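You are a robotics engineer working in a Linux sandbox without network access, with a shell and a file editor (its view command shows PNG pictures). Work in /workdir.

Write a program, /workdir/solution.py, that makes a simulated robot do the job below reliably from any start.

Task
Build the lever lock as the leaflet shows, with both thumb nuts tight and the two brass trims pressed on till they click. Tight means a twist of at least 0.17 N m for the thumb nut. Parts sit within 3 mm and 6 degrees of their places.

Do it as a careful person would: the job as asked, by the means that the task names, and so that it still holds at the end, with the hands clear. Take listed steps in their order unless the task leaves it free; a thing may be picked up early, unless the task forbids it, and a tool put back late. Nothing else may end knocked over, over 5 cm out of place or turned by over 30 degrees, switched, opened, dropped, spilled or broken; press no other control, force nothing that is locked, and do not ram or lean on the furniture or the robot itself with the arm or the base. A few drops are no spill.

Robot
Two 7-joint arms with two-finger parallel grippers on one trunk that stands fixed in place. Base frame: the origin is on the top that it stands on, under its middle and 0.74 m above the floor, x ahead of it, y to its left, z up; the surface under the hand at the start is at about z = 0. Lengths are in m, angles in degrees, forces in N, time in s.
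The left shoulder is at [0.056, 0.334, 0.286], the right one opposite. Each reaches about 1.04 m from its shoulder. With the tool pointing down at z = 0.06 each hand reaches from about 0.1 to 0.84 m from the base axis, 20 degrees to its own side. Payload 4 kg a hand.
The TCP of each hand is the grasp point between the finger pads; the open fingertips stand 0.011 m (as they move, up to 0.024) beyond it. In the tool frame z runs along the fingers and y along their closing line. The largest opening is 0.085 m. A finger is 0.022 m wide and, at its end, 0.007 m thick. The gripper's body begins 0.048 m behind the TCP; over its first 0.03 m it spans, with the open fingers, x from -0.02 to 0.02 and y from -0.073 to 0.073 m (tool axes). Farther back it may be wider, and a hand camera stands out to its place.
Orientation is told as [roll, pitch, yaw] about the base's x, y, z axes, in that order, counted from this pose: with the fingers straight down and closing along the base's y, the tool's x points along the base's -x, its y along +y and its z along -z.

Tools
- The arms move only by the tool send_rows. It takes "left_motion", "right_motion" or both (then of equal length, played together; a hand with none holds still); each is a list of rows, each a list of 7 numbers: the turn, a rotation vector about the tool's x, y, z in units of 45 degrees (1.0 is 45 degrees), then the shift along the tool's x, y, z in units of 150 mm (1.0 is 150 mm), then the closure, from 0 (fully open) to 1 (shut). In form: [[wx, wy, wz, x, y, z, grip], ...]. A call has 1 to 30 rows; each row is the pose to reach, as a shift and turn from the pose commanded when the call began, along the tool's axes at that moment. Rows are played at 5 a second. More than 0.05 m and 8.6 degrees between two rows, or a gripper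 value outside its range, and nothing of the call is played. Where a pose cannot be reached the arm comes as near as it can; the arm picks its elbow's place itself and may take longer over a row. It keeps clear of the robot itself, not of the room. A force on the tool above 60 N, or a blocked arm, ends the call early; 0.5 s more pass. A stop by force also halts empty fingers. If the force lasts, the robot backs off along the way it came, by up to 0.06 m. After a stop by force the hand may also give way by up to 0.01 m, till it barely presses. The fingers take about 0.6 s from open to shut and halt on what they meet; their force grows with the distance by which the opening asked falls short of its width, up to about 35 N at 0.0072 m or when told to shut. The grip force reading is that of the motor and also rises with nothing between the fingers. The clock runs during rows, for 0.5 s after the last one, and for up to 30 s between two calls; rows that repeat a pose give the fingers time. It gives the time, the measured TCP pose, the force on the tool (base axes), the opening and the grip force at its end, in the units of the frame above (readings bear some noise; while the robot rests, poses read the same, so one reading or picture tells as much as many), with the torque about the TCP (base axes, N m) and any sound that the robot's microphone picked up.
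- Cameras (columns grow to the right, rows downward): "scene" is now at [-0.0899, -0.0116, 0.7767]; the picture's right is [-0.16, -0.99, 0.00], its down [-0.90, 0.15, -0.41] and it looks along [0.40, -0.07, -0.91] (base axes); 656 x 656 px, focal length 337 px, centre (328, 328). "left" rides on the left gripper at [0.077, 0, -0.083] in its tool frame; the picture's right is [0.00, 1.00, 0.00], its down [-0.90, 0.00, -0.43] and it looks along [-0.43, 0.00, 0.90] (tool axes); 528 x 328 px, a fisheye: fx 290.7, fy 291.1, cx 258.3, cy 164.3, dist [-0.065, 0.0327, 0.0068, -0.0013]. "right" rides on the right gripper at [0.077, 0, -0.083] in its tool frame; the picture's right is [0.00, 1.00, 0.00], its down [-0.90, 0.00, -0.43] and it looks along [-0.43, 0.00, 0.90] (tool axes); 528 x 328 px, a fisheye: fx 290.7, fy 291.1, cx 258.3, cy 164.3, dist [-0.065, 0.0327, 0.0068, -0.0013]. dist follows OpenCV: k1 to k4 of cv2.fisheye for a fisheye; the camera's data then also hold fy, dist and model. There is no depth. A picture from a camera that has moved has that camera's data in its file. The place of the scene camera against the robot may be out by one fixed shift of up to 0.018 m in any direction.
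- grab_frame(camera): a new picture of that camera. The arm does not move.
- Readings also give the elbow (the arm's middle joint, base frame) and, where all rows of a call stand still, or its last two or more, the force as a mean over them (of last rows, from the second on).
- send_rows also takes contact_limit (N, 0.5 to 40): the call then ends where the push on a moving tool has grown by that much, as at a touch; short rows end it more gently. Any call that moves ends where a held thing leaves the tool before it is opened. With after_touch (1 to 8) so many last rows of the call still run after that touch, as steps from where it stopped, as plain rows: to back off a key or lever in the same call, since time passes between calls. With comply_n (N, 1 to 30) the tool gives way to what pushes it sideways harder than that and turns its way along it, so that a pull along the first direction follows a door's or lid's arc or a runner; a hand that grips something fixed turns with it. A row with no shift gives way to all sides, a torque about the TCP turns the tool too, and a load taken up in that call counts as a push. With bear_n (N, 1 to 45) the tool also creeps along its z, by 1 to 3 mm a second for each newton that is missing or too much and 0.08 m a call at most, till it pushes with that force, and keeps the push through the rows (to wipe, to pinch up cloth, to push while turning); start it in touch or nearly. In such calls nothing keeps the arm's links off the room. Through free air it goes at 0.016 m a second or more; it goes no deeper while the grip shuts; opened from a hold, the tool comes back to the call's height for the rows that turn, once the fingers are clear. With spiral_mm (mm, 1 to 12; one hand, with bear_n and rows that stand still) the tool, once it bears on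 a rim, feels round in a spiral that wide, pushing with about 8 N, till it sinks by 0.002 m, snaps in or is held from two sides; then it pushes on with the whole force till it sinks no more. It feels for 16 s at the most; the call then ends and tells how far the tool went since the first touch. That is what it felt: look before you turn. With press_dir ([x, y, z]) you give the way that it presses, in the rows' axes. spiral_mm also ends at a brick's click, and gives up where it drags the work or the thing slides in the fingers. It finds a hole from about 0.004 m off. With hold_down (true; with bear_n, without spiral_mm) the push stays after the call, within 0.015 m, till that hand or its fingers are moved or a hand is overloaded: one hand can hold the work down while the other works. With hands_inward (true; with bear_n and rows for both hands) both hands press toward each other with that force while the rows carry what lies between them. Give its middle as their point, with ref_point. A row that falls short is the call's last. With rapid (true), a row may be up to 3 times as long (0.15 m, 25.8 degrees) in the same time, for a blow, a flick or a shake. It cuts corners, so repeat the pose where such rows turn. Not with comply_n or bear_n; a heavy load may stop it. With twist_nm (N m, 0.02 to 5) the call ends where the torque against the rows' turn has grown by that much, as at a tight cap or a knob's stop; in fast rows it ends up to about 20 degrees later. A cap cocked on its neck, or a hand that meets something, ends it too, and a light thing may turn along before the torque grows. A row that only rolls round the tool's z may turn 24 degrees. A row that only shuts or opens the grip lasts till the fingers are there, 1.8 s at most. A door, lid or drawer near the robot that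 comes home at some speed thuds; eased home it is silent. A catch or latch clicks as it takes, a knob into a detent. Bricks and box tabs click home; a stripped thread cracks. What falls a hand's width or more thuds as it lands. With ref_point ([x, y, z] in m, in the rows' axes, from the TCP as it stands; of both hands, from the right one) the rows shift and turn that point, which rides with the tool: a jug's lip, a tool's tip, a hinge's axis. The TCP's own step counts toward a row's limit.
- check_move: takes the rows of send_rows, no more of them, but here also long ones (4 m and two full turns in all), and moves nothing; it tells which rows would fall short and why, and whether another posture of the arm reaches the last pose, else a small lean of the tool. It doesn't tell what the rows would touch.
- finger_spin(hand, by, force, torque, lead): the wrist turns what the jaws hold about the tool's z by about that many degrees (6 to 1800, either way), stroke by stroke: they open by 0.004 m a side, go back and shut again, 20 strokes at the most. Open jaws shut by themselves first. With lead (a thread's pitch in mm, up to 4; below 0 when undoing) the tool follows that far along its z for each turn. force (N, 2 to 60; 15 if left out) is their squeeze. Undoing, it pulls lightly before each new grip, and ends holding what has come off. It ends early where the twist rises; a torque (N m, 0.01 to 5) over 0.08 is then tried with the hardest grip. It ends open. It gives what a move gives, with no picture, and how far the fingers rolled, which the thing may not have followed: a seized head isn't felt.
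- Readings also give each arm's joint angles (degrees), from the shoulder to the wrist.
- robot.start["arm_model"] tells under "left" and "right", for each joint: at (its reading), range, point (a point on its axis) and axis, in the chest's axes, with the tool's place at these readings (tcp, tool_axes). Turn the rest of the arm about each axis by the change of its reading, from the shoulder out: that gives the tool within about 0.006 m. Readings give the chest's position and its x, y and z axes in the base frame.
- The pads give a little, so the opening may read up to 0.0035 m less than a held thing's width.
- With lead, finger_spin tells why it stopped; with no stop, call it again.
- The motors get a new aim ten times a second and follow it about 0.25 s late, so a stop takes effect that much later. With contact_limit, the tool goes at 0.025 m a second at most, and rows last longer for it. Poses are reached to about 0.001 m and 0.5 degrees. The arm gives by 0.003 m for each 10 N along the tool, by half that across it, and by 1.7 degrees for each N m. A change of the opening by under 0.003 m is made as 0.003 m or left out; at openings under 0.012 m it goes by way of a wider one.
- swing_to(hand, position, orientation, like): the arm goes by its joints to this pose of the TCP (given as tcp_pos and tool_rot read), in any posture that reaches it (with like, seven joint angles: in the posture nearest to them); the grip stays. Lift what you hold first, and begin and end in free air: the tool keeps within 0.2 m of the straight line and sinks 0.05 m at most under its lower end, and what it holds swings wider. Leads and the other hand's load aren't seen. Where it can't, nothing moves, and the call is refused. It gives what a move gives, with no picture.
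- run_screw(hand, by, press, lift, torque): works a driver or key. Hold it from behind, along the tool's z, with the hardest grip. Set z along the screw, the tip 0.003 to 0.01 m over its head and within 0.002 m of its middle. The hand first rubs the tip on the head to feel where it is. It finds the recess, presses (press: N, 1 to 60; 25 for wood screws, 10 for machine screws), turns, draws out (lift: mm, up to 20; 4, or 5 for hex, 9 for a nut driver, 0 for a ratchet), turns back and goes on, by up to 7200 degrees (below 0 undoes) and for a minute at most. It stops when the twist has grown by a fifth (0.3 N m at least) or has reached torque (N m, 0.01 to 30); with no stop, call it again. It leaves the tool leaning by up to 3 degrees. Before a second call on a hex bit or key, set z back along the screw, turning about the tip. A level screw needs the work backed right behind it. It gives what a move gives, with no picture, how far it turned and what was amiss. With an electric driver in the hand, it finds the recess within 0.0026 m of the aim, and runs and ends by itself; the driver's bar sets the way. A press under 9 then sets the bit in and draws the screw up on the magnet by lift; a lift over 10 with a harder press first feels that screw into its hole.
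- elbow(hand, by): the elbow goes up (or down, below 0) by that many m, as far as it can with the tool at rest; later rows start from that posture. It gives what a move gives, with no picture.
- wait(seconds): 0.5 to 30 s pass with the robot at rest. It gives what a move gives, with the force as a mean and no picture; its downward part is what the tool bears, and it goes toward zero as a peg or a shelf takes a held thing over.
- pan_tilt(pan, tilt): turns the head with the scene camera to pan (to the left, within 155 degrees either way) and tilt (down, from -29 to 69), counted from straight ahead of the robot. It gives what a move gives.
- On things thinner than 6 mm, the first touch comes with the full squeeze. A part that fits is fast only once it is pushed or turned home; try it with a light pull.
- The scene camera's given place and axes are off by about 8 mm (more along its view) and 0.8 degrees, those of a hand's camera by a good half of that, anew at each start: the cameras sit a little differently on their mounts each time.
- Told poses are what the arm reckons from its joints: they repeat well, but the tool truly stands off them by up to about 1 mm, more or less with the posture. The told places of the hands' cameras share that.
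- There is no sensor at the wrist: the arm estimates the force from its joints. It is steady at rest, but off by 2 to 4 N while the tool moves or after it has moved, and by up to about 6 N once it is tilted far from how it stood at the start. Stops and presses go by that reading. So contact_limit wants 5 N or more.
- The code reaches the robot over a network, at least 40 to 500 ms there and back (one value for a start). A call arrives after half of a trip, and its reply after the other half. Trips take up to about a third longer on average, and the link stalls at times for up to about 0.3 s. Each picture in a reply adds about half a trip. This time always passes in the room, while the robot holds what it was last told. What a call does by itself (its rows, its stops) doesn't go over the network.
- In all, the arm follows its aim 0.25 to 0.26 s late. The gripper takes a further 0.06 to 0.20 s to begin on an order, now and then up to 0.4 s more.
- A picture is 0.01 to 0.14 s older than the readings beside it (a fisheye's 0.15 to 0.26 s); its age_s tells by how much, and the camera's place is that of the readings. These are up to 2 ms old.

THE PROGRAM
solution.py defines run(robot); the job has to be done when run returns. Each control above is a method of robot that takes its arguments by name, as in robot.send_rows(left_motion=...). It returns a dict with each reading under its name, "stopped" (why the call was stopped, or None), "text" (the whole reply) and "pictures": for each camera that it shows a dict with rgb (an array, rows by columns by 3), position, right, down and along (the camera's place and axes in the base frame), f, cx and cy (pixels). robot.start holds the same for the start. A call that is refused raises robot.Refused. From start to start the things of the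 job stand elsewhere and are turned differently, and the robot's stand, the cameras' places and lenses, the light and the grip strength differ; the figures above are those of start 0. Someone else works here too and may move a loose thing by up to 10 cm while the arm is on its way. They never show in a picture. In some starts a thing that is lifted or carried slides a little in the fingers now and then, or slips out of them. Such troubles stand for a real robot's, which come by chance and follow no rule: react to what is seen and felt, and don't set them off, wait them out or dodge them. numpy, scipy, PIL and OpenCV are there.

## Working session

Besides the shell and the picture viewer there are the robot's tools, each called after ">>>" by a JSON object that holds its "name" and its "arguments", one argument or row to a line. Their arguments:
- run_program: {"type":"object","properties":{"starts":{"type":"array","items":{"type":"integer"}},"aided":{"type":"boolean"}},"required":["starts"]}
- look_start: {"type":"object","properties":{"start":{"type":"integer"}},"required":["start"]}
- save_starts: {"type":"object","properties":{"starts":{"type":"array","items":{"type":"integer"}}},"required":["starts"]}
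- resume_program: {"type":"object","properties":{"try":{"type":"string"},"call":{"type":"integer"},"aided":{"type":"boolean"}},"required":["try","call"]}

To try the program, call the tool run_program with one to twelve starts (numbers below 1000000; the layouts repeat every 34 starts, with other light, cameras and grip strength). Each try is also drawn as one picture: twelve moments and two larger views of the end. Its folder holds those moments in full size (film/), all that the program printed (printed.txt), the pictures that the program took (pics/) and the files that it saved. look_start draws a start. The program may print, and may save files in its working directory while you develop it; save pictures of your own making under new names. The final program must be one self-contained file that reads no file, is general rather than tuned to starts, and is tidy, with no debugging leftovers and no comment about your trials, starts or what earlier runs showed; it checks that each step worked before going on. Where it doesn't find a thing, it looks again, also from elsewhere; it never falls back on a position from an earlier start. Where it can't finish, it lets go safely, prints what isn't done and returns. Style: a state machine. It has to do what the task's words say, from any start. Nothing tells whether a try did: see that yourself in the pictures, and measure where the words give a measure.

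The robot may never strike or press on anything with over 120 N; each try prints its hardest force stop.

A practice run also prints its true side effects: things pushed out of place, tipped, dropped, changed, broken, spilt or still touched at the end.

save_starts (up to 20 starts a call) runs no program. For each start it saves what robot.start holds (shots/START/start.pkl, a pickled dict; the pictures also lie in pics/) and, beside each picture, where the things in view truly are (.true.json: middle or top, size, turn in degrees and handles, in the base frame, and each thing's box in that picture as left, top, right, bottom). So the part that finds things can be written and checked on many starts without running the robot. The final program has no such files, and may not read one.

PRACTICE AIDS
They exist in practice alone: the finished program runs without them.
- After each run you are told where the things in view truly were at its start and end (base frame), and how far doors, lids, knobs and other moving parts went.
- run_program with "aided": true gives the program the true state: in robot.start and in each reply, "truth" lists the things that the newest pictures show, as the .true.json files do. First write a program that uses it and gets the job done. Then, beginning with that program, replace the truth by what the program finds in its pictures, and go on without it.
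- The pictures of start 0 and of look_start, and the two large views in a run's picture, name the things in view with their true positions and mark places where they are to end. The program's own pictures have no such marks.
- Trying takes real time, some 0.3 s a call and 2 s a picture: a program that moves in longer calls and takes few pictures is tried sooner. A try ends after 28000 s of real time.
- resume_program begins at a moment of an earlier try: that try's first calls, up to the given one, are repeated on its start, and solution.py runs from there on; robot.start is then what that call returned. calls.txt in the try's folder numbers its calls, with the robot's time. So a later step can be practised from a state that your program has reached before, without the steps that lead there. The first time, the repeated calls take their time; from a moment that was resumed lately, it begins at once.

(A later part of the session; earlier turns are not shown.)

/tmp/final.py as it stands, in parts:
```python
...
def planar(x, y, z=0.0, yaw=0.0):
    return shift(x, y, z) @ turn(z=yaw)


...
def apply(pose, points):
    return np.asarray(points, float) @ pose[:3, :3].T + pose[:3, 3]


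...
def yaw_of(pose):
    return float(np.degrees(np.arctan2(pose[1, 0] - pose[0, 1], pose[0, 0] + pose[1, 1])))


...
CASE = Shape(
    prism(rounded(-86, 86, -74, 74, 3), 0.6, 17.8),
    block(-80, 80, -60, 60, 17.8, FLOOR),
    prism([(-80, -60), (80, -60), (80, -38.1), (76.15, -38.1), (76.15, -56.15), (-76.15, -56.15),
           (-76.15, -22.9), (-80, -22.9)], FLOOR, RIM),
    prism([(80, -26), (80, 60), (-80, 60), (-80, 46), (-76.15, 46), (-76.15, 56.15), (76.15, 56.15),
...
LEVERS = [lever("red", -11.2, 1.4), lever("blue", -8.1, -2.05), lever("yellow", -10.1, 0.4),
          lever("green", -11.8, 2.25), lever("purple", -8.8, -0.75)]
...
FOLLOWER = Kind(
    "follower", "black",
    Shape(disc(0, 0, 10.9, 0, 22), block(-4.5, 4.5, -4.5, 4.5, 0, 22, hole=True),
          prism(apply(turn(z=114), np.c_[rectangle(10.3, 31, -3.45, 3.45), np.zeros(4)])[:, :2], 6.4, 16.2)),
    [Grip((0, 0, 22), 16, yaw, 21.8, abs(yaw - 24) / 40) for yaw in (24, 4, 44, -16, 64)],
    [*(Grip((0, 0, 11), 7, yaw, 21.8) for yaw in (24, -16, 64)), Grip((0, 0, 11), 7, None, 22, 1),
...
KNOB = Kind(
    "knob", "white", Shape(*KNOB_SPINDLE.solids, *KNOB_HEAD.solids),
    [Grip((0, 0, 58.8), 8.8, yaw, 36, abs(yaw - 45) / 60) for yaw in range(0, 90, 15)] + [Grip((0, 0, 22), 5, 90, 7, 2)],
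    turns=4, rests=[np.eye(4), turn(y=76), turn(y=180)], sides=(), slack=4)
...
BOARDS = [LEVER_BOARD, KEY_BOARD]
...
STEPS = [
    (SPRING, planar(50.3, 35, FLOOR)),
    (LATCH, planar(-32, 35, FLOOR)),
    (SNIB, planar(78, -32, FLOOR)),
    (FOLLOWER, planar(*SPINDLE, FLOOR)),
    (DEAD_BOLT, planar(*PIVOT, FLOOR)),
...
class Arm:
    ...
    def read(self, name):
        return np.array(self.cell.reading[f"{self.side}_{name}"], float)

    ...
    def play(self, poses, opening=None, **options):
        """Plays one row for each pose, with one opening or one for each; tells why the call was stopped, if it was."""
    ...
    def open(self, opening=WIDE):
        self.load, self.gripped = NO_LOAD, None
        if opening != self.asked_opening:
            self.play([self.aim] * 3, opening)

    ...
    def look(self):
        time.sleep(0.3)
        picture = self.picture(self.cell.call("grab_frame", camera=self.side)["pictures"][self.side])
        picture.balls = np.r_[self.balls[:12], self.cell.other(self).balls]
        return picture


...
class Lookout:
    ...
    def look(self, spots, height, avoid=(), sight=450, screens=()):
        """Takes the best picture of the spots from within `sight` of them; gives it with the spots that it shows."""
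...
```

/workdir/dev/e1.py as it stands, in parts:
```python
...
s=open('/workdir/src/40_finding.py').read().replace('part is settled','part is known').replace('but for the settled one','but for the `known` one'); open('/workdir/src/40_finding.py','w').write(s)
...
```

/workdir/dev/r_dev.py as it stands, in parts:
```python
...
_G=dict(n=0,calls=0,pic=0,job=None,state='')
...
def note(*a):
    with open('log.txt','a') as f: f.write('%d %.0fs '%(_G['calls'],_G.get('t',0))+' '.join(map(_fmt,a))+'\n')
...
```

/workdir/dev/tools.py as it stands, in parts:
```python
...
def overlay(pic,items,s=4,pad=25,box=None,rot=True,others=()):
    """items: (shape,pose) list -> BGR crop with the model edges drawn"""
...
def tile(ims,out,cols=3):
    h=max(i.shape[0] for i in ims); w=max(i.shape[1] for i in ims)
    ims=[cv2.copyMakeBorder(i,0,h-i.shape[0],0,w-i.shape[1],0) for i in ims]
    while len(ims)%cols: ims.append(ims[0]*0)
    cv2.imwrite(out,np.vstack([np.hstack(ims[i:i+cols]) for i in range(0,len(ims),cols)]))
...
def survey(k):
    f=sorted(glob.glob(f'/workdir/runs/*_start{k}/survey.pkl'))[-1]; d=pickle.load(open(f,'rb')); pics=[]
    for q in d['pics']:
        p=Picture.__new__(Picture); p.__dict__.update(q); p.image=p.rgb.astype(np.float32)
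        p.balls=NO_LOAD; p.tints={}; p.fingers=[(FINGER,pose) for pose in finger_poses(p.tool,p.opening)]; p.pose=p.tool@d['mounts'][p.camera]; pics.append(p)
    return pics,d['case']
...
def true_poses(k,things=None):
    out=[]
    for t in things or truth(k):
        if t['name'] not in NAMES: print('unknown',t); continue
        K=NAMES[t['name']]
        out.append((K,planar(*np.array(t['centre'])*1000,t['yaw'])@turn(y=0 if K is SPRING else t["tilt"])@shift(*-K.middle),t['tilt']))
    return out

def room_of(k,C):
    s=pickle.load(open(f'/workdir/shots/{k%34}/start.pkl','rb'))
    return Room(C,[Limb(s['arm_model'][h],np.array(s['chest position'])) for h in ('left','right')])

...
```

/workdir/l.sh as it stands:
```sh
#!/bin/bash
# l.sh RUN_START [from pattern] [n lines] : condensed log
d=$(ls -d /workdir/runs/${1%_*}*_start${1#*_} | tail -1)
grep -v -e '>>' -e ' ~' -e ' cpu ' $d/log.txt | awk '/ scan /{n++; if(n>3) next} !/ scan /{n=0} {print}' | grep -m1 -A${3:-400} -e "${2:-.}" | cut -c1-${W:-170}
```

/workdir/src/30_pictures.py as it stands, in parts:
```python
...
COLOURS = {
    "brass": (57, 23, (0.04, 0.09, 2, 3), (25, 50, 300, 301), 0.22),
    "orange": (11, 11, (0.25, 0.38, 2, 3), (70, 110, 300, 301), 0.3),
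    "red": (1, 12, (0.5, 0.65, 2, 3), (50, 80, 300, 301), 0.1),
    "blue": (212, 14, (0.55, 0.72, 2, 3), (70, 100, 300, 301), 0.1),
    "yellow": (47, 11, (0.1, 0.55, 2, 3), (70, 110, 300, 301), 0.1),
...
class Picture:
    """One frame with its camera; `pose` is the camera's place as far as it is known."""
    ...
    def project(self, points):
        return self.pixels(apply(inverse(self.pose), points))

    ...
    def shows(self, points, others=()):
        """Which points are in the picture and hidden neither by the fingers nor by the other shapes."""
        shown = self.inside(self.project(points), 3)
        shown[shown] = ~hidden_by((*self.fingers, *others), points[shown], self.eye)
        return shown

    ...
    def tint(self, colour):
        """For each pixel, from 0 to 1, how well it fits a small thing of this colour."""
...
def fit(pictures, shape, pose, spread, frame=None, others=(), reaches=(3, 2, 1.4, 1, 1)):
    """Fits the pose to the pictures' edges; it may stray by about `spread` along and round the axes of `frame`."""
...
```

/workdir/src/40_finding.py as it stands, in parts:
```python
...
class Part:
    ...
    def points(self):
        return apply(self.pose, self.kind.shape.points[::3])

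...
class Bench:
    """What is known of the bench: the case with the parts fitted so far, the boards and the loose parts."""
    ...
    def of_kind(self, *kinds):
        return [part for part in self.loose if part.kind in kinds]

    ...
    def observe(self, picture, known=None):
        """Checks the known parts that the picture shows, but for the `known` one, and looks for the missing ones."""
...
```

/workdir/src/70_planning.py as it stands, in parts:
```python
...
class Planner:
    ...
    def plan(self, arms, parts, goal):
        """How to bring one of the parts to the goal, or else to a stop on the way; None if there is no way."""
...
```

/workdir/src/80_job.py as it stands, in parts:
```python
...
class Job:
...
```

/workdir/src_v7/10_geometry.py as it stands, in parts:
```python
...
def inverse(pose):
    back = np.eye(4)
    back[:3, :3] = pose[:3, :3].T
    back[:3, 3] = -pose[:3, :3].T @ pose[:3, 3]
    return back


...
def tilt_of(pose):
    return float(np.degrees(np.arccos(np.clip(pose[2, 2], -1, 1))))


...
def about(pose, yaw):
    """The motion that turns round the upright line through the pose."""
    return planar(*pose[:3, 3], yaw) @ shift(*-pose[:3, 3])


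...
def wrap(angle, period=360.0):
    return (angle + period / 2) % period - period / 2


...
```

```bash
cd /workdir; cat dev/tools.py; cat dev/pk.py; cat /tmp/t348.py
```

```text
import sys, os, glob, pickle, time
sys.path.insert(0,'/workdir/dev')
for _f in sorted(glob.glob('/workdir/src/[1-8]*.py')):
    exec(compile(open(_f).read(),_f,'exec'))
np.set_printoptions(precision=2,suppress=True,linewidth=200)
def load(f,usecam=True):
    p=pickle.load(open(f,'rb'))
    T=np.eye(4); T[:3,:3]=p['R']; T[:3,3]=p['tcp']*1000
    pic=Picture(p,p['hand'],T,p['width']*1000); pic.name=os.path.basename(f)[:-4]
    return pic
def overlay(pic,items,s=4,pad=25,box=None,rot=True,others=()):
    """items: (shape,pose) list -> BGR crop with the model edges drawn"""
    uvs=[]
    for sh,T in items:
        idx,_=pic.visible(sh,T,[o for o in list(items)+list(others) if o[0] is not sh])
        uvs.append(pic.project(apply(T,sh.points[idx])))
    if box is None:
        a=np.concatenate(uvs); c=(a.min(0)+a.max(0))/2 if len(a) else np.array([260,160])
        if np.ndim(pad): h=np.array(pad)
        else: h=(a.max(0)-a.min(0))/2+pad
        box=[*np.round(c-h).astype(int),*(np.round(c-h).astype(int)+np.round(2*h).astype(int))]
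    M=np.array([[s,0,-box[0]*s+(s-1)/2],[0,s,-box[1]*s+(s-1)/2]],float)
    im=cv2.warpAffine(np.ascontiguousarray(pic.rgb[:,:,::-1]),M,(int((box[2]-box[0])*s),int((box[3]-box[1])*s)),flags=cv2.INTER_CUBIC)
    for k,uv in enumerate(uvs):
        for q in uv@M[:,:2].T+M[:,2]:
            cv2.circle(im,tuple(np.round(q*16).astype(int)),10,[(0,255,0),(255,0,255),(0,0,255),(255,255,0)][k%4],-1,cv2.LINE_AA,4)
    if rot: im=cv2.rotate(im,cv2.ROTATE_180)
    cv2.putText(im,getattr(pic,'name',''),(3,14),0,0.5,(0,255,255),1)
    return im
def tile(ims,out,cols=3):
    h=max(i.shape[0] for i in ims); w=max(i.shape[1] for i in ims)
    ims=[cv2.copyMakeBorder(i,0,h-i.shape[0],0,w-i.shape[1],0) for i in ims]
    while len(ims)%cols: ims.append(ims[0]*0)
    cv2.imwrite(out,np.vstack([np.hstack(ims[i:i+cols]) for i in range(0,len(ims),cols)]))
def rectify(pic,T,x0,x1,y0,y1,res=0.1,grid=5):
    u,v=np.meshgrid(np.arange(x0,x1,res),np.arange(y1,y0,-res))
    m=pic.project(apply(T,np.stack([u,v,0*u],-1))).astype(np.float32)
    im=cv2.remap(np.ascontiguousarray(pic.rgb[:,:,::-1]),m[...,0],m[...,1],cv2.INTER_CUBIC)
    if grid:
        for x in range(int(np.ceil(x0/grid)*grid),int(x1)+1,grid):
            for y in range(int(np.ceil(y0/grid)*grid),int(y1)+1,grid):
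                cv2.circle(im,(round((x-x0)/res),round((y1-y)/res)),3 if x==0 and y==0 else 1,(0,0,255) if x%10==0 and y%10==0 else (0,255,0),-1)
            if x%10==0: cv2.putText(im,str(x),(round((x-x0)/res)-8,im.shape[0]-3),0,0.4,(255,255,0),1)
        for y in range(int(np.ceil(y0/10)*10),int(y1)+1,10): cv2.putText(im,str(y),(1,round((y1-y)/res)+4),0,0.4,(255,255,0),1)
    cv2.putText(im,getattr(pic,'name',''),(30,14),0,0.5,(0,255,255),1)
    return im
def mount(x): return shift(77,0,-83)@nudge(x)@shift(-77,0,83)@MOUNT0
MOUNT0=np.eye(4); MOUNT0[:3,:3]=np.array([[0,1,0],[-.9026,0,-.4305],[-.4305,0,.9026]]).T; MOUNT0[:3,3]=[77,0,-83]
def survey(k):
    f=sorted(glob.glob(f'/workdir/runs/*_start{k}/survey.pkl'))[-1]; d=pickle.load(open(f,'rb')); pics=[]
    for q in d['pics']:
        p=Picture.__new__(Picture); p.__dict__.update(q); p.image=p.rgb.astype(np.float32)
        p.balls=NO_LOAD; p.tints={}; p.fingers=[(FINGER,pose) for pose in finger_poses(p.tool,p.opening)]; p.pose=p.tool@d['mounts'][p.camera]; pics.append(p)
    return pics,d['case']
def truth(k):
    import json
    return json.load(open(glob.glob(f'/workdir/shots/{k%34}/pics/*scene.true.json')[0]))['things']
SURVEYS=[0,2,4,33,35,37]+list(range(39,67))
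NAMES={'latch bolt':LATCH,'latch spring':SPRING,'latch follower':FOLLOWER,'snib slide':SNIB,'dead bolt':DEAD_BOLT,'key barrel':BARREL,'spacer sleeve':SLEEVE,'clear lock plate':COVER,'spindle knob':KNOB,'lever key':KEY,'thumb nut':NUT,'knob rose':ROUND_TRIM,**{l.name+' plate':l for l in LEVERS}}
def true_poses(k,things=None):
    out=[]
    for t in things or truth(k):
        if t['name'] not in NAMES: print('unknown',t); continue
        K=NAMES[t['name']]
        out.append((K,planar(*np.array(t['centre'])*1000,t['yaw'])@turn(y=0 if K is SPRING else t["tilt"])@shift(*-K.middle),t['tilt']))
    return out

def room_of(k,C):
    s=pickle.load(open(f'/workdir/shots/{k%34}/start.pkl','rb'))
    return Room(C,[Limb(s['arm_model'][h],np.array(s['chest position'])) for h in ('left','right')])

def note(*a): pass
def show(*a): pass
"""tools + loaders for the harness' pickles"""
exec(open('/workdir/dev/tools.py').read())
_n,_s=note,show
exec(open('/workdir/dev/r_dev.py').read())
note,show=_n,_s
_G['robot']=object()
def rundir(r): return sorted(glob.glob(f'/workdir/runs/{r}*'))[-1]
def pic(r,n):
    f=glob.glob(f'{rundir(r)}/p{n:03d}_*.pkl')[0]; p=_load(f); p.name=os.path.basename(f)[:-4]; return p
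def states(r):
    """call number -> (job, state name, calls, pics)"""
    out=[]
    for f in glob.glob(f'{rundir(r)}/st/*.pkl'): out.append((float(f[:-4].split('_')[-1]),f))
    return [f for _,f in sorted(out)]
def state_at(r,t):
    return _load(min(states(r),key=lambda f:abs(float(f[:-4].split('_')[-1])-t)))
def raw(p,s=2,box=None):
    return overlay(p,[],s=s,box=box or [0,0,528,328])
exec(open('/workdir/dev/pk.py').read())
job,name,calls,n=state_at('031_start348',830)
print(name)
if name!='choose':
    for t in range(826,835):
        job,name,calls,n=state_at('031_start348',t); print(t,name)
        if name in('choose','approach'): break
part=job.part; P=job.planner; goal=job.seat(job.bench.case); arms=job.cell.arms
print(part.pose.round(2), part.kind.tilt(part.pose))
there=P.site(part,goal,seat=True); here=P.site(part,part.pose)
H=holds_of(part.kind)
def desc(h):
    T=H.tools[h]; g=inverse(T)@np.r_[-36,0,4,1]
    return 'lean %.0f dirx %.0f across %.1f depth %.1f'%(180-tilt_of(T),np.sign(T[0,2]),g[0],tip_depth(26)-g[2])
for arm in arms:
    a=[h for h in range(len(H.costs)) if np.isfinite(there.floors[h]) and there.stand(arm,h)]
    b=[h for h in range(len(H.costs)) if np.isfinite(here.floors[h]) and here.stand(arm,h)]
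    print(arm.side,len(a),len(b)); print(' seat:',sorted({desc(h).split(' across')[0] for h in a})); print(' here:',[desc(h) for h in b])
puts=there.handy(arms); takes=here.handy(arms); print(len(puts),len(takes))
spots=P.free_spots(part); print(len(spots))
for spot in spots[:14]:
    res=[]
    for stop in P.stops(part,spot):
        second=best_plan(arms,part,P.site(part,stop,among=puts),there)
        first=best_plan(arms,part,here,P.site(part,stop,among=takes))
        res.append('%s/%s'%(first and first.arm.side[0],second and second.arm.side[0]))
    print(spot,res)
t=time.time(); p=P.plan(arms,[part],goal); print(p.cost,p.final,p.put.pose[:3,3],time.time()-t)
```

```bash
cd /workdir; cat > /tmp/y0.py <<'E'
exec(open('/workdir/dev/tools.py').read())
k=0
pics,C=survey(k)
T=[T for K,T,t in true_poses(k) if K.name=='yellow lever'][0]; K=LEVERS[2]
ims=[]
for p in pics[2:]:
    if p.shows(apply(T,K.shape.points[::5])).mean()>0.8:
        c=p.project(apply(T,K.middle)); box=[int(c[0])-60,int(c[1])-45,int(c[0])+60,int(c[1])+45]
        ims.append(overlay(p,[],s=3,box=box))
        for ramp in ((0.45,0.65),(0.1,0.55)):
            COLOURS['yellow']=(47,11,(*ramp,2,3),(70,110,300,301),0.1); p.tints={}
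            t=p.tint('yellow'); q=Picture.__new__(Picture); q.__dict__.update(p.__dict__); q.rgb=np.repeat((t*255).astype(np.uint8)[...,None],3,2)
            ims.append(overlay(q,[],s=3,box=box))
tile(ims[:9],'v/m.png',3)
E
OMP_NUM_THREADS=1 python /tmp/y0.py; W=200 ./l.sh 031_348 "note_slip" 60
```

```text
(no output)
```

View /workdir/v/m.png

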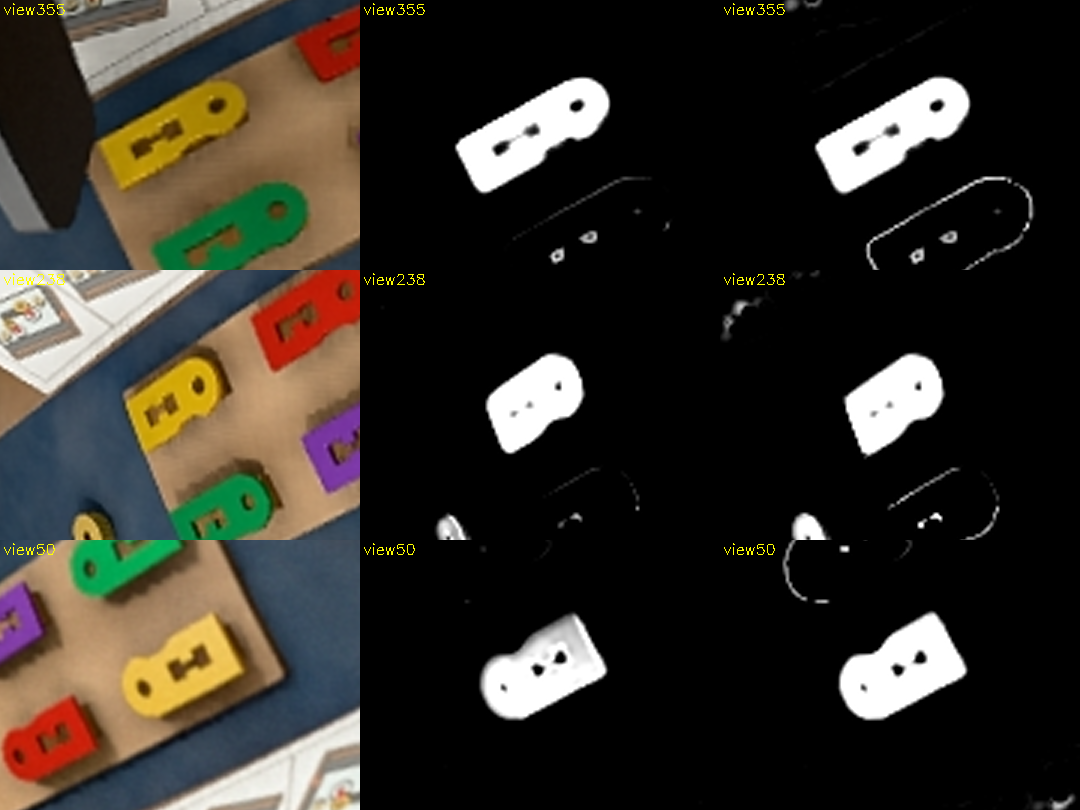

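```bash
cd /workdir; cat > /tmp/y0.py <<'E'
exec(open('/workdir/dev/tools.py').read())
k=0
pics,C=survey(k); C=fit([pics[2]],CASE,C,[3,3,2,.5,.5,3]); C=planar(*C[:2,3],0,yaw_of(C)); b=Bench(C,room_of(k,C))
K=LEVERS[2]; ims=[]
for p in pics[2:]:
    b.observe(p); y=b.of_kind(K)
    if y: print(p.name if hasattr(p,'name') else '', y[0].worth, y[0].middle, yaw_of(y[0].pose)); ims.append(overlay(p,[(K.shape,y[0].pose)],s=3,pad=(60,45)))
tile(ims[:6],'v/m.png',3)
E
OMP_NUM_THREADS=1 python /tmp/y0.py; cat l.sh
```

```text
case 0.5519208908081055 [482.53   0.88  18.  ] 86.98031664158786
view355 0.5519208908081055 [482.53   0.88  18.  ] 86.98031664158786
view238 0.5519208908081055 [482.53   0.88  18.  ] 86.98031664158786
view115 0.5519208908081055 [482.53   0.88  18.  ] 86.98031664158786
view83 0.5519208908081055 [482.53   0.88  18.  ] 86.98031664158786
view50 0.5519208908081055 [482.53   0.88  18.  ] 86.98031664158786
view25 0.5519208908081055 [482.53   0.88  18.  ] 86.98031664158786
view12 0.5519208908081055 [482.53   0.88  18.  ] 86.98031664158786
view5 0.5519208908081055 [482.53   0.88  18.  ] 86.98031664158786
#!/bin/bash
# l.sh RUN_START [from pattern] [n lines] : condensed log
d=$(ls -d /workdir/runs/${1%_*}*_start${1#*_} | tail -1)
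grep -v -e '>>' -e ' ~' -e ' cpu ' $d/log.txt | awk '/ scan /{n++; if(n>3) next} !/ scan /{n=0} {print}' | grep -m1 -A${3:-400} -e "${2:-.}" | cut -c1-${W:-170}
```

View /workdir/v/m.png

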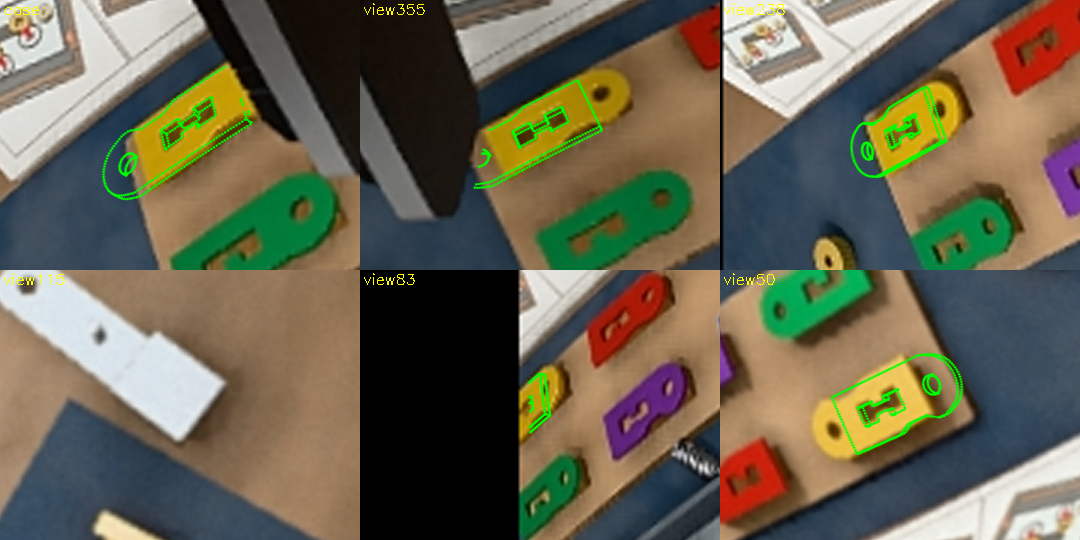

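```bash
cd /workdir; cat > dev/r_wig.py <<'E'


STEPS[:] = [s for s in STEPS if s[0] in (FOLLOWER, KNOB)]
Bench.wanted = property(lambda self: BOARDS + [k for k, _ in _ALL if k not in [f for f, _ in self.fitted]])
def _true(name):
    t = _G['last'].get('truth'); things = t['things'] if isinstance(t, dict) else t
    return next((x for x in things or [] if name in x['name']), None)
_release = Job.release
def _wiggle(self):
    if self.kind is KNOB and self.plan.final:
        arm = self.arm; base = arm.aim; arm.look()
        for yaw in [0, *range(1, 14), *range(12, -14, -1), *range(-12, 1)]:
            arm.play([about(self.goal, yaw) @ base] * 2)
            k, f = _true('spindle knob'), _true('follower')
            note('~wig', yaw, 'tool', yaw_of(arm.tool @ inverse(base)), 'tq', arm.read('wrist_torque')[2], 'twist', arm.twist, 'open', arm.opening, 'F', arm.read('ft_force'),
                 'knob', k and wrap(k['yaw'] - yaw_of(self.bench.case), 90), 'fol', f and wrap(f['yaw'] - yaw_of(self.bench.case), 90))
        note('lean', 180 - tilt_of(base), _true('spindle knob'), _true('follower'))
    return _release(self)
_wiggle.__name__ = 'release'
Job.release = _wiggle
E
cat build.sh; sed -i '1a _ALL = list(STEPS)' dev/r_wig.py; ./build.sh dev/r_dev.py dev/r_wig.py; grep -n "^def about" -A4 src/10_geometry.py; grep -n "STEPS" src/*.py | grep -v 80_job
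```

```text
#!/bin/bash
# build.sh [extra dev file] : concatenates src into solution.py
cat /workdir/src/[1-8]*.py "$@" > /workdir/solution.py
python -c "import ast,sys; ast.parse(open('/workdir/solution.py').read())" && wc -l /workdir/solution.py
2934 /workdir/solution.py
73:def about(pose, yaw):
74-    """The motion that turns round the upright line through the pose."""
75-    return planar(*pose[:3, 3], yaw) @ shift(*-pose[:3, 3])
76-
77-
src/25_parts.py:176:STEPS = [
src/40_finding.py:251:        return BOARDS + [kind for kind, _ in STEPS[len(self.fitted):]]
src/40_finding.py:384:            for hole in self.case @ dict(STEPS)[KEY], *(board.pose @ KEY_STAND for board in self.of_kind(KEY_BOARD)):
```

>>> {"name": "run_program", "arguments": {
  "starts": [1,3,6,12],
  "aided": true
}}

```text
start 1: the program ran to its end; ended at 262 s after 138 calls; force stops 0; side effects: none; picture: runs/032_start1/film.png
truly, at the start (base frame, m): latch bolt middle [0.373, 0.278, 0.009], turned -77.0 degrees; latch spring middle [0.478, -0.27, 0.007], turned 39.0 degrees; latch follower middle [0.372, 0.147, 0.011], turned 44.0 degrees; snib slide middle [0.44, 0.078, 0.01], turned 136.0 degrees; dead bolt middle [0.258, 0.071, 0.012], turned 2.0 degrees; red lever plate middle [0.478, -0.112, 0.018], turned -93.0 degrees; blue lever plate middle [0.418, -0.203, 0.018], turned -93.0 degrees; yellow lever plate middle [0.483, -0.018, 0.018], turned -93.0 degrees; green lever plate middle [0.427, -0.015, 0.018], turned -93.0 degrees; purple lever plate middle [0.422, -0.109, 0.018], turned -93.0 degrees; key barrel middle [0.579, 0.15, 0.011], turned 150.0 degrees; spacer sleeve middle [0.464, -0.433, 0.013], turned -53.0 degrees; spacer sleeve middle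 [0.514, -0.338, 0.013], turned -130.0 degrees; clear lock plate middle [0.254, -0.378, 0.009], turned 109.0 degrees; spindle knob middle [0.553, -0.415, 0.034], turned 6.0 degrees; lever key middle [0.471, -0.315, 0.044], turned -90.0 degrees
truly, at the end (base frame, m): latch bolt middle [0.373, 0.278, 0.009], turned -77.0 degrees; latch spring middle [0.478, -0.27, 0.007], turned 39.0 degrees; latch follower middle [0.294, -0.136, 0.033], turned -94.0 degrees; snib slide middle [0.44, 0.078, 0.01], turned 136.0 degrees; dead bolt middle [0.258, 0.071, 0.012], turned 2.0 degrees; red lever plate middle [0.478, -0.112, 0.018], turned -93.0 degrees; blue lever plate middle [0.418, -0.203, 0.018], turned -93.0 degrees; yellow lever plate middle [0.483, -0.018, 0.018], turned -93.0 degrees; green lever plate middle [0.427, -0.015, 0.018], turned -93.0 degrees; purple lever plate middle [0.422, -0.109, 0.018], turned -93.0 degrees; key barrel middle [0.579, 0.15, 0.011], turned 150.0 degrees; spacer sleeve middle [0.464, -0.433, 0.013], turned -53.0 degrees; spacer sleeve middle [0.514, -0.338, 0.013], turned -130.0 degrees; clear lock plate middle [0.254, -0.378, 0.009], turned 109.0 degrees; spindle knob middle [0.284, -0.138, 0.056], turned 90.0 degrees; lever key middle [0.471, -0.315, 0.044], turned -90.0 degrees
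The lock is built.

start 3: the program ran to its end; ended at 223 s after 139 calls; force stops 0; side effects: none; picture: runs/032_start3/film.png
truly, at the start (base frame, m): latch bolt middle [0.378, 0.769, 0.009], turned -12.0 degrees; latch spring middle [0.159, 0.392, 0.007], turned 168.0 degrees; latch follower middle [0.27, 0.686, 0.011], turned -130.0 degrees; snib slide middle [0.337, 0.631, 0.01], turned 43.0 degrees; dead bolt middle [0.057, 0.623, 0.012], turned -147.0 degrees; red lever plate middle [0.477, 0.372, 0.018], turned -97.0 degrees; blue lever plate middle [0.411, 0.285, 0.018], turned -97.0 degrees; yellow lever plate middle [0.488, 0.465, 0.018], turned -97.0 degrees; green lever plate middle [0.432, 0.472, 0.018], turned -97.0 degrees; purple lever plate middle [0.421, 0.378, 0.018], turned -97.0 degrees; key barrel middle [0.208, 0.538, 0.011], turned 68.0 degrees; spacer sleeve middle [0.319, 0.284, 0.013], turned -97.0 degrees; spacer sleeve middle [0.488, 0.157, 0.013], turned -5.0 degrees; clear lock plate middle [0.197, 0.105, 0.009], turned 1.0 degrees; spindle knob middle [0.597, 0.08, 0.034], turned 129.0 degrees; lever key middle [0.423, 0.183, 0.044], turned -86.0 degrees
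truly, at the end (base frame, m): latch spring middle [0.159, 0.392, 0.007], turned 168.0 degrees; latch follower middle [0.295, 0.364, 0.033], turned -93.0 degrees; snib slide middle [0.337, 0.631, 0.01], turned 43.0 degrees; dead bolt middle [0.057, 0.623, 0.012], turned -147.0 degrees; red lever plate middle [0.477, 0.372, 0.018], turned -97.0 degrees; blue lever plate middle [0.411, 0.285, 0.018], turned -97.0 degrees; yellow lever plate middle [0.488, 0.465, 0.018], turned -97.0 degrees; green lever plate middle [0.432, 0.472, 0.018], turned -97.0 degrees; purple lever plate middle [0.421, 0.378, 0.018], turned -97.0 degrees; key barrel middle [0.208, 0.538, 0.011], turned 68.0 degrees; spacer sleeve middle [0.319, 0.284, 0.013], turned -97.0 degrees; spacer sleeve middle [0.488, 0.157, 0.013], turned -5.0 degrees; clear lock plate middle [0.197, 0.105, 0.009], turned 1.0 degrees; spindle knob middle [0.286, 0.362, 0.056], turned 180.0 degrees; lever key middle [0.423, 0.183, 0.044], turned -86.0 degrees; thumb nut middle [0.479, 0.629, 0.007], turned 163.0 degrees
The lock is built.

start 6: the program ran to its end; ended at 350 s after 174 calls; force stops 0; side effects: none; picture: runs/032_start6/film.png
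truly, at the start (base frame, m): latch bolt middle [0.317, 0.114, 0.009], turned -136.0 degrees; latch spring middle [0.355, -0.352, 0.007], turned -131.0 degrees; latch follower middle [0.116, 0.233, 0.011], turned 59.0 degrees; snib slide middle [0.277, 0.015, 0.01], turned 146.0 degrees; dead bolt middle [0.103, 0.171, 0.012], turned -4.0 degrees; red lever plate middle [0.484, -0.112, 0.018], turned -94.0 degrees; blue lever plate middle [0.421, -0.201, 0.018], turned -94.0 degrees; yellow lever plate middle [0.492, -0.018, 0.018], turned -94.0 degrees; green lever plate middle [0.436, -0.014, 0.018], turned -94.0 degrees; purple lever plate middle [0.428, -0.108, 0.018], turned -94.0 degrees; key barrel middle [0.222, 0.11, 0.011], turned -39.0 degrees; spacer sleeve middle [0.173, -0.122, 0.013], turned 64.0 degrees; spacer sleeve middle [0.363, -0.236, 0.013], turned -58.0 degrees; clear lock plate middle [0.216, -0.391, 0.009], turned -126.0 degrees; spindle knob middle [0.458, -0.48, 0.034], turned -22.0 degrees; lever key middle [0.471, -0.315, 0.044], turned -90.0 degrees
truly, at the end (base frame, m): latch bolt middle [0.317, 0.114, 0.009], turned -136.0 degrees; latch spring middle [0.355, -0.352, 0.007], turned -131.0 degrees; latch follower middle [0.295, -0.136, 0.033], turned -93.0 degrees; snib slide middle [0.277, 0.015, 0.01], turned 146.0 degrees; dead bolt middle [0.103, 0.171, 0.012], turned -4.0 degrees; red lever plate middle [0.484, -0.112, 0.018], turned -94.0 degrees; blue lever plate middle [0.421, -0.201, 0.018], turned -94.0 degrees; yellow lever plate middle [0.492, -0.018, 0.018], turned -94.0 degrees; green lever plate middle [0.436, -0.014, 0.018], turned -94.0 degrees; purple lever plate middle [0.428, -0.108, 0.018], turned -94.0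 degrees; key barrel middle [0.222, 0.11, 0.011], turned -39.0 degrees; spacer sleeve middle [0.173, -0.122, 0.013], turned 64.0 degrees; spacer sleeve middle [0.363, -0.236, 0.013], turned -58.0 degrees; clear lock plate middle [0.216, -0.391, 0.009], turned -126.0 degrees; spindle knob middle [0.285, -0.138, 0.056], turned 0.0 degrees; lever key middle [0.471, -0.315, 0.044], turned -90.0 degrees
follower: the right arm was stopped on its way
The lock is built.

start 12: the program ran to its end; ended at 284 s after 165 calls; force stops 0; side effects: none; picture: runs/032_start12/film.png
truly, at the start (base frame, m): latch bolt middle [0.142, 0.069, 0.009], turned -87.0 degrees; latch spring middle [0.692, 0.225, 0.007], turned -147.0 degrees; latch follower middle [0.041, -0.114, 0.011], turned 103.0 degrees; snib slide middle [0.206, -0.094, 0.01], turned -116.0 degrees; dead bolt middle [0.279, -0.087, 0.012], turned 73.0 degrees; red lever plate middle [0.383, 0.177, 0.018], turned 10.0 degrees; blue lever plate middle [0.485, 0.139, 0.018], turned 10.0 degrees; yellow lever plate middle [0.29, 0.161, 0.018], turned 10.0 degrees; green lever plate middle [0.3, 0.106, 0.018], turned 10.0 degrees; purple lever plate middle [0.392, 0.122, 0.018], turned 10.0 degrees; key barrel middle [0.295, -0.204, 0.011], turned 133.0 degrees; spacer sleeve middle [0.733, 0.04, 0.013], turned -13.0 degrees; spacer sleeve middle [0.372, -0.1, 0.013], turned -154.0 degrees; clear lock plate middle [0.632, -0.105, 0.009], turned 99.0 degrees; spindle knob middle [0.75, 0.194, 0.034], turned -155.0 degrees; lever key middle [0.598, 0.163, 0.044], turned -1.0 degrees
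truly, at the end (base frame, m): latch bolt middle [0.142, 0.069, 0.009], turned -87.0 degrees; latch spring middle [0.692, 0.225, 0.007], turned -147.0 degrees; latch follower middle [0.436, -0.005, 0.033], turned -2.0 degrees; snib slide middle [0.206, -0.094, 0.01], turned -116.0 degrees; dead bolt middle [0.279, -0.087, 0.012], turned 73.0 degrees; red lever plate middle [0.383, 0.177, 0.018], turned 10.0 degrees; blue lever plate middle [0.485, 0.139, 0.018], turned 10.0 degrees; yellow lever plate middle [0.29, 0.161, 0.018], turned 10.0 degrees; green lever plate middle [0.3, 0.106, 0.018], turned 10.0 degrees; purple lever plate middle [0.392, 0.122, 0.018], turned 10.0 degrees; key barrel middle [0.295, -0.204, 0.011], turned 133.0 degrees; spacer sleeve middle [0.733, 0.04, 0.013], turned -13.0 degrees; spacer sleeve middle [0.372, -0.1, 0.013], turned -154.0 degrees; clear lock plate middle [0.632, -0.105, 0.009], turned 99.0 degrees; spindle knob middle [0.438, -0.015, 0.056], turned -179.0 degrees; lever key middle [0.598, 0.163, 0.044], turned -1.0 degrees
follower: it slipped out of the left hand
The lock is built.
```

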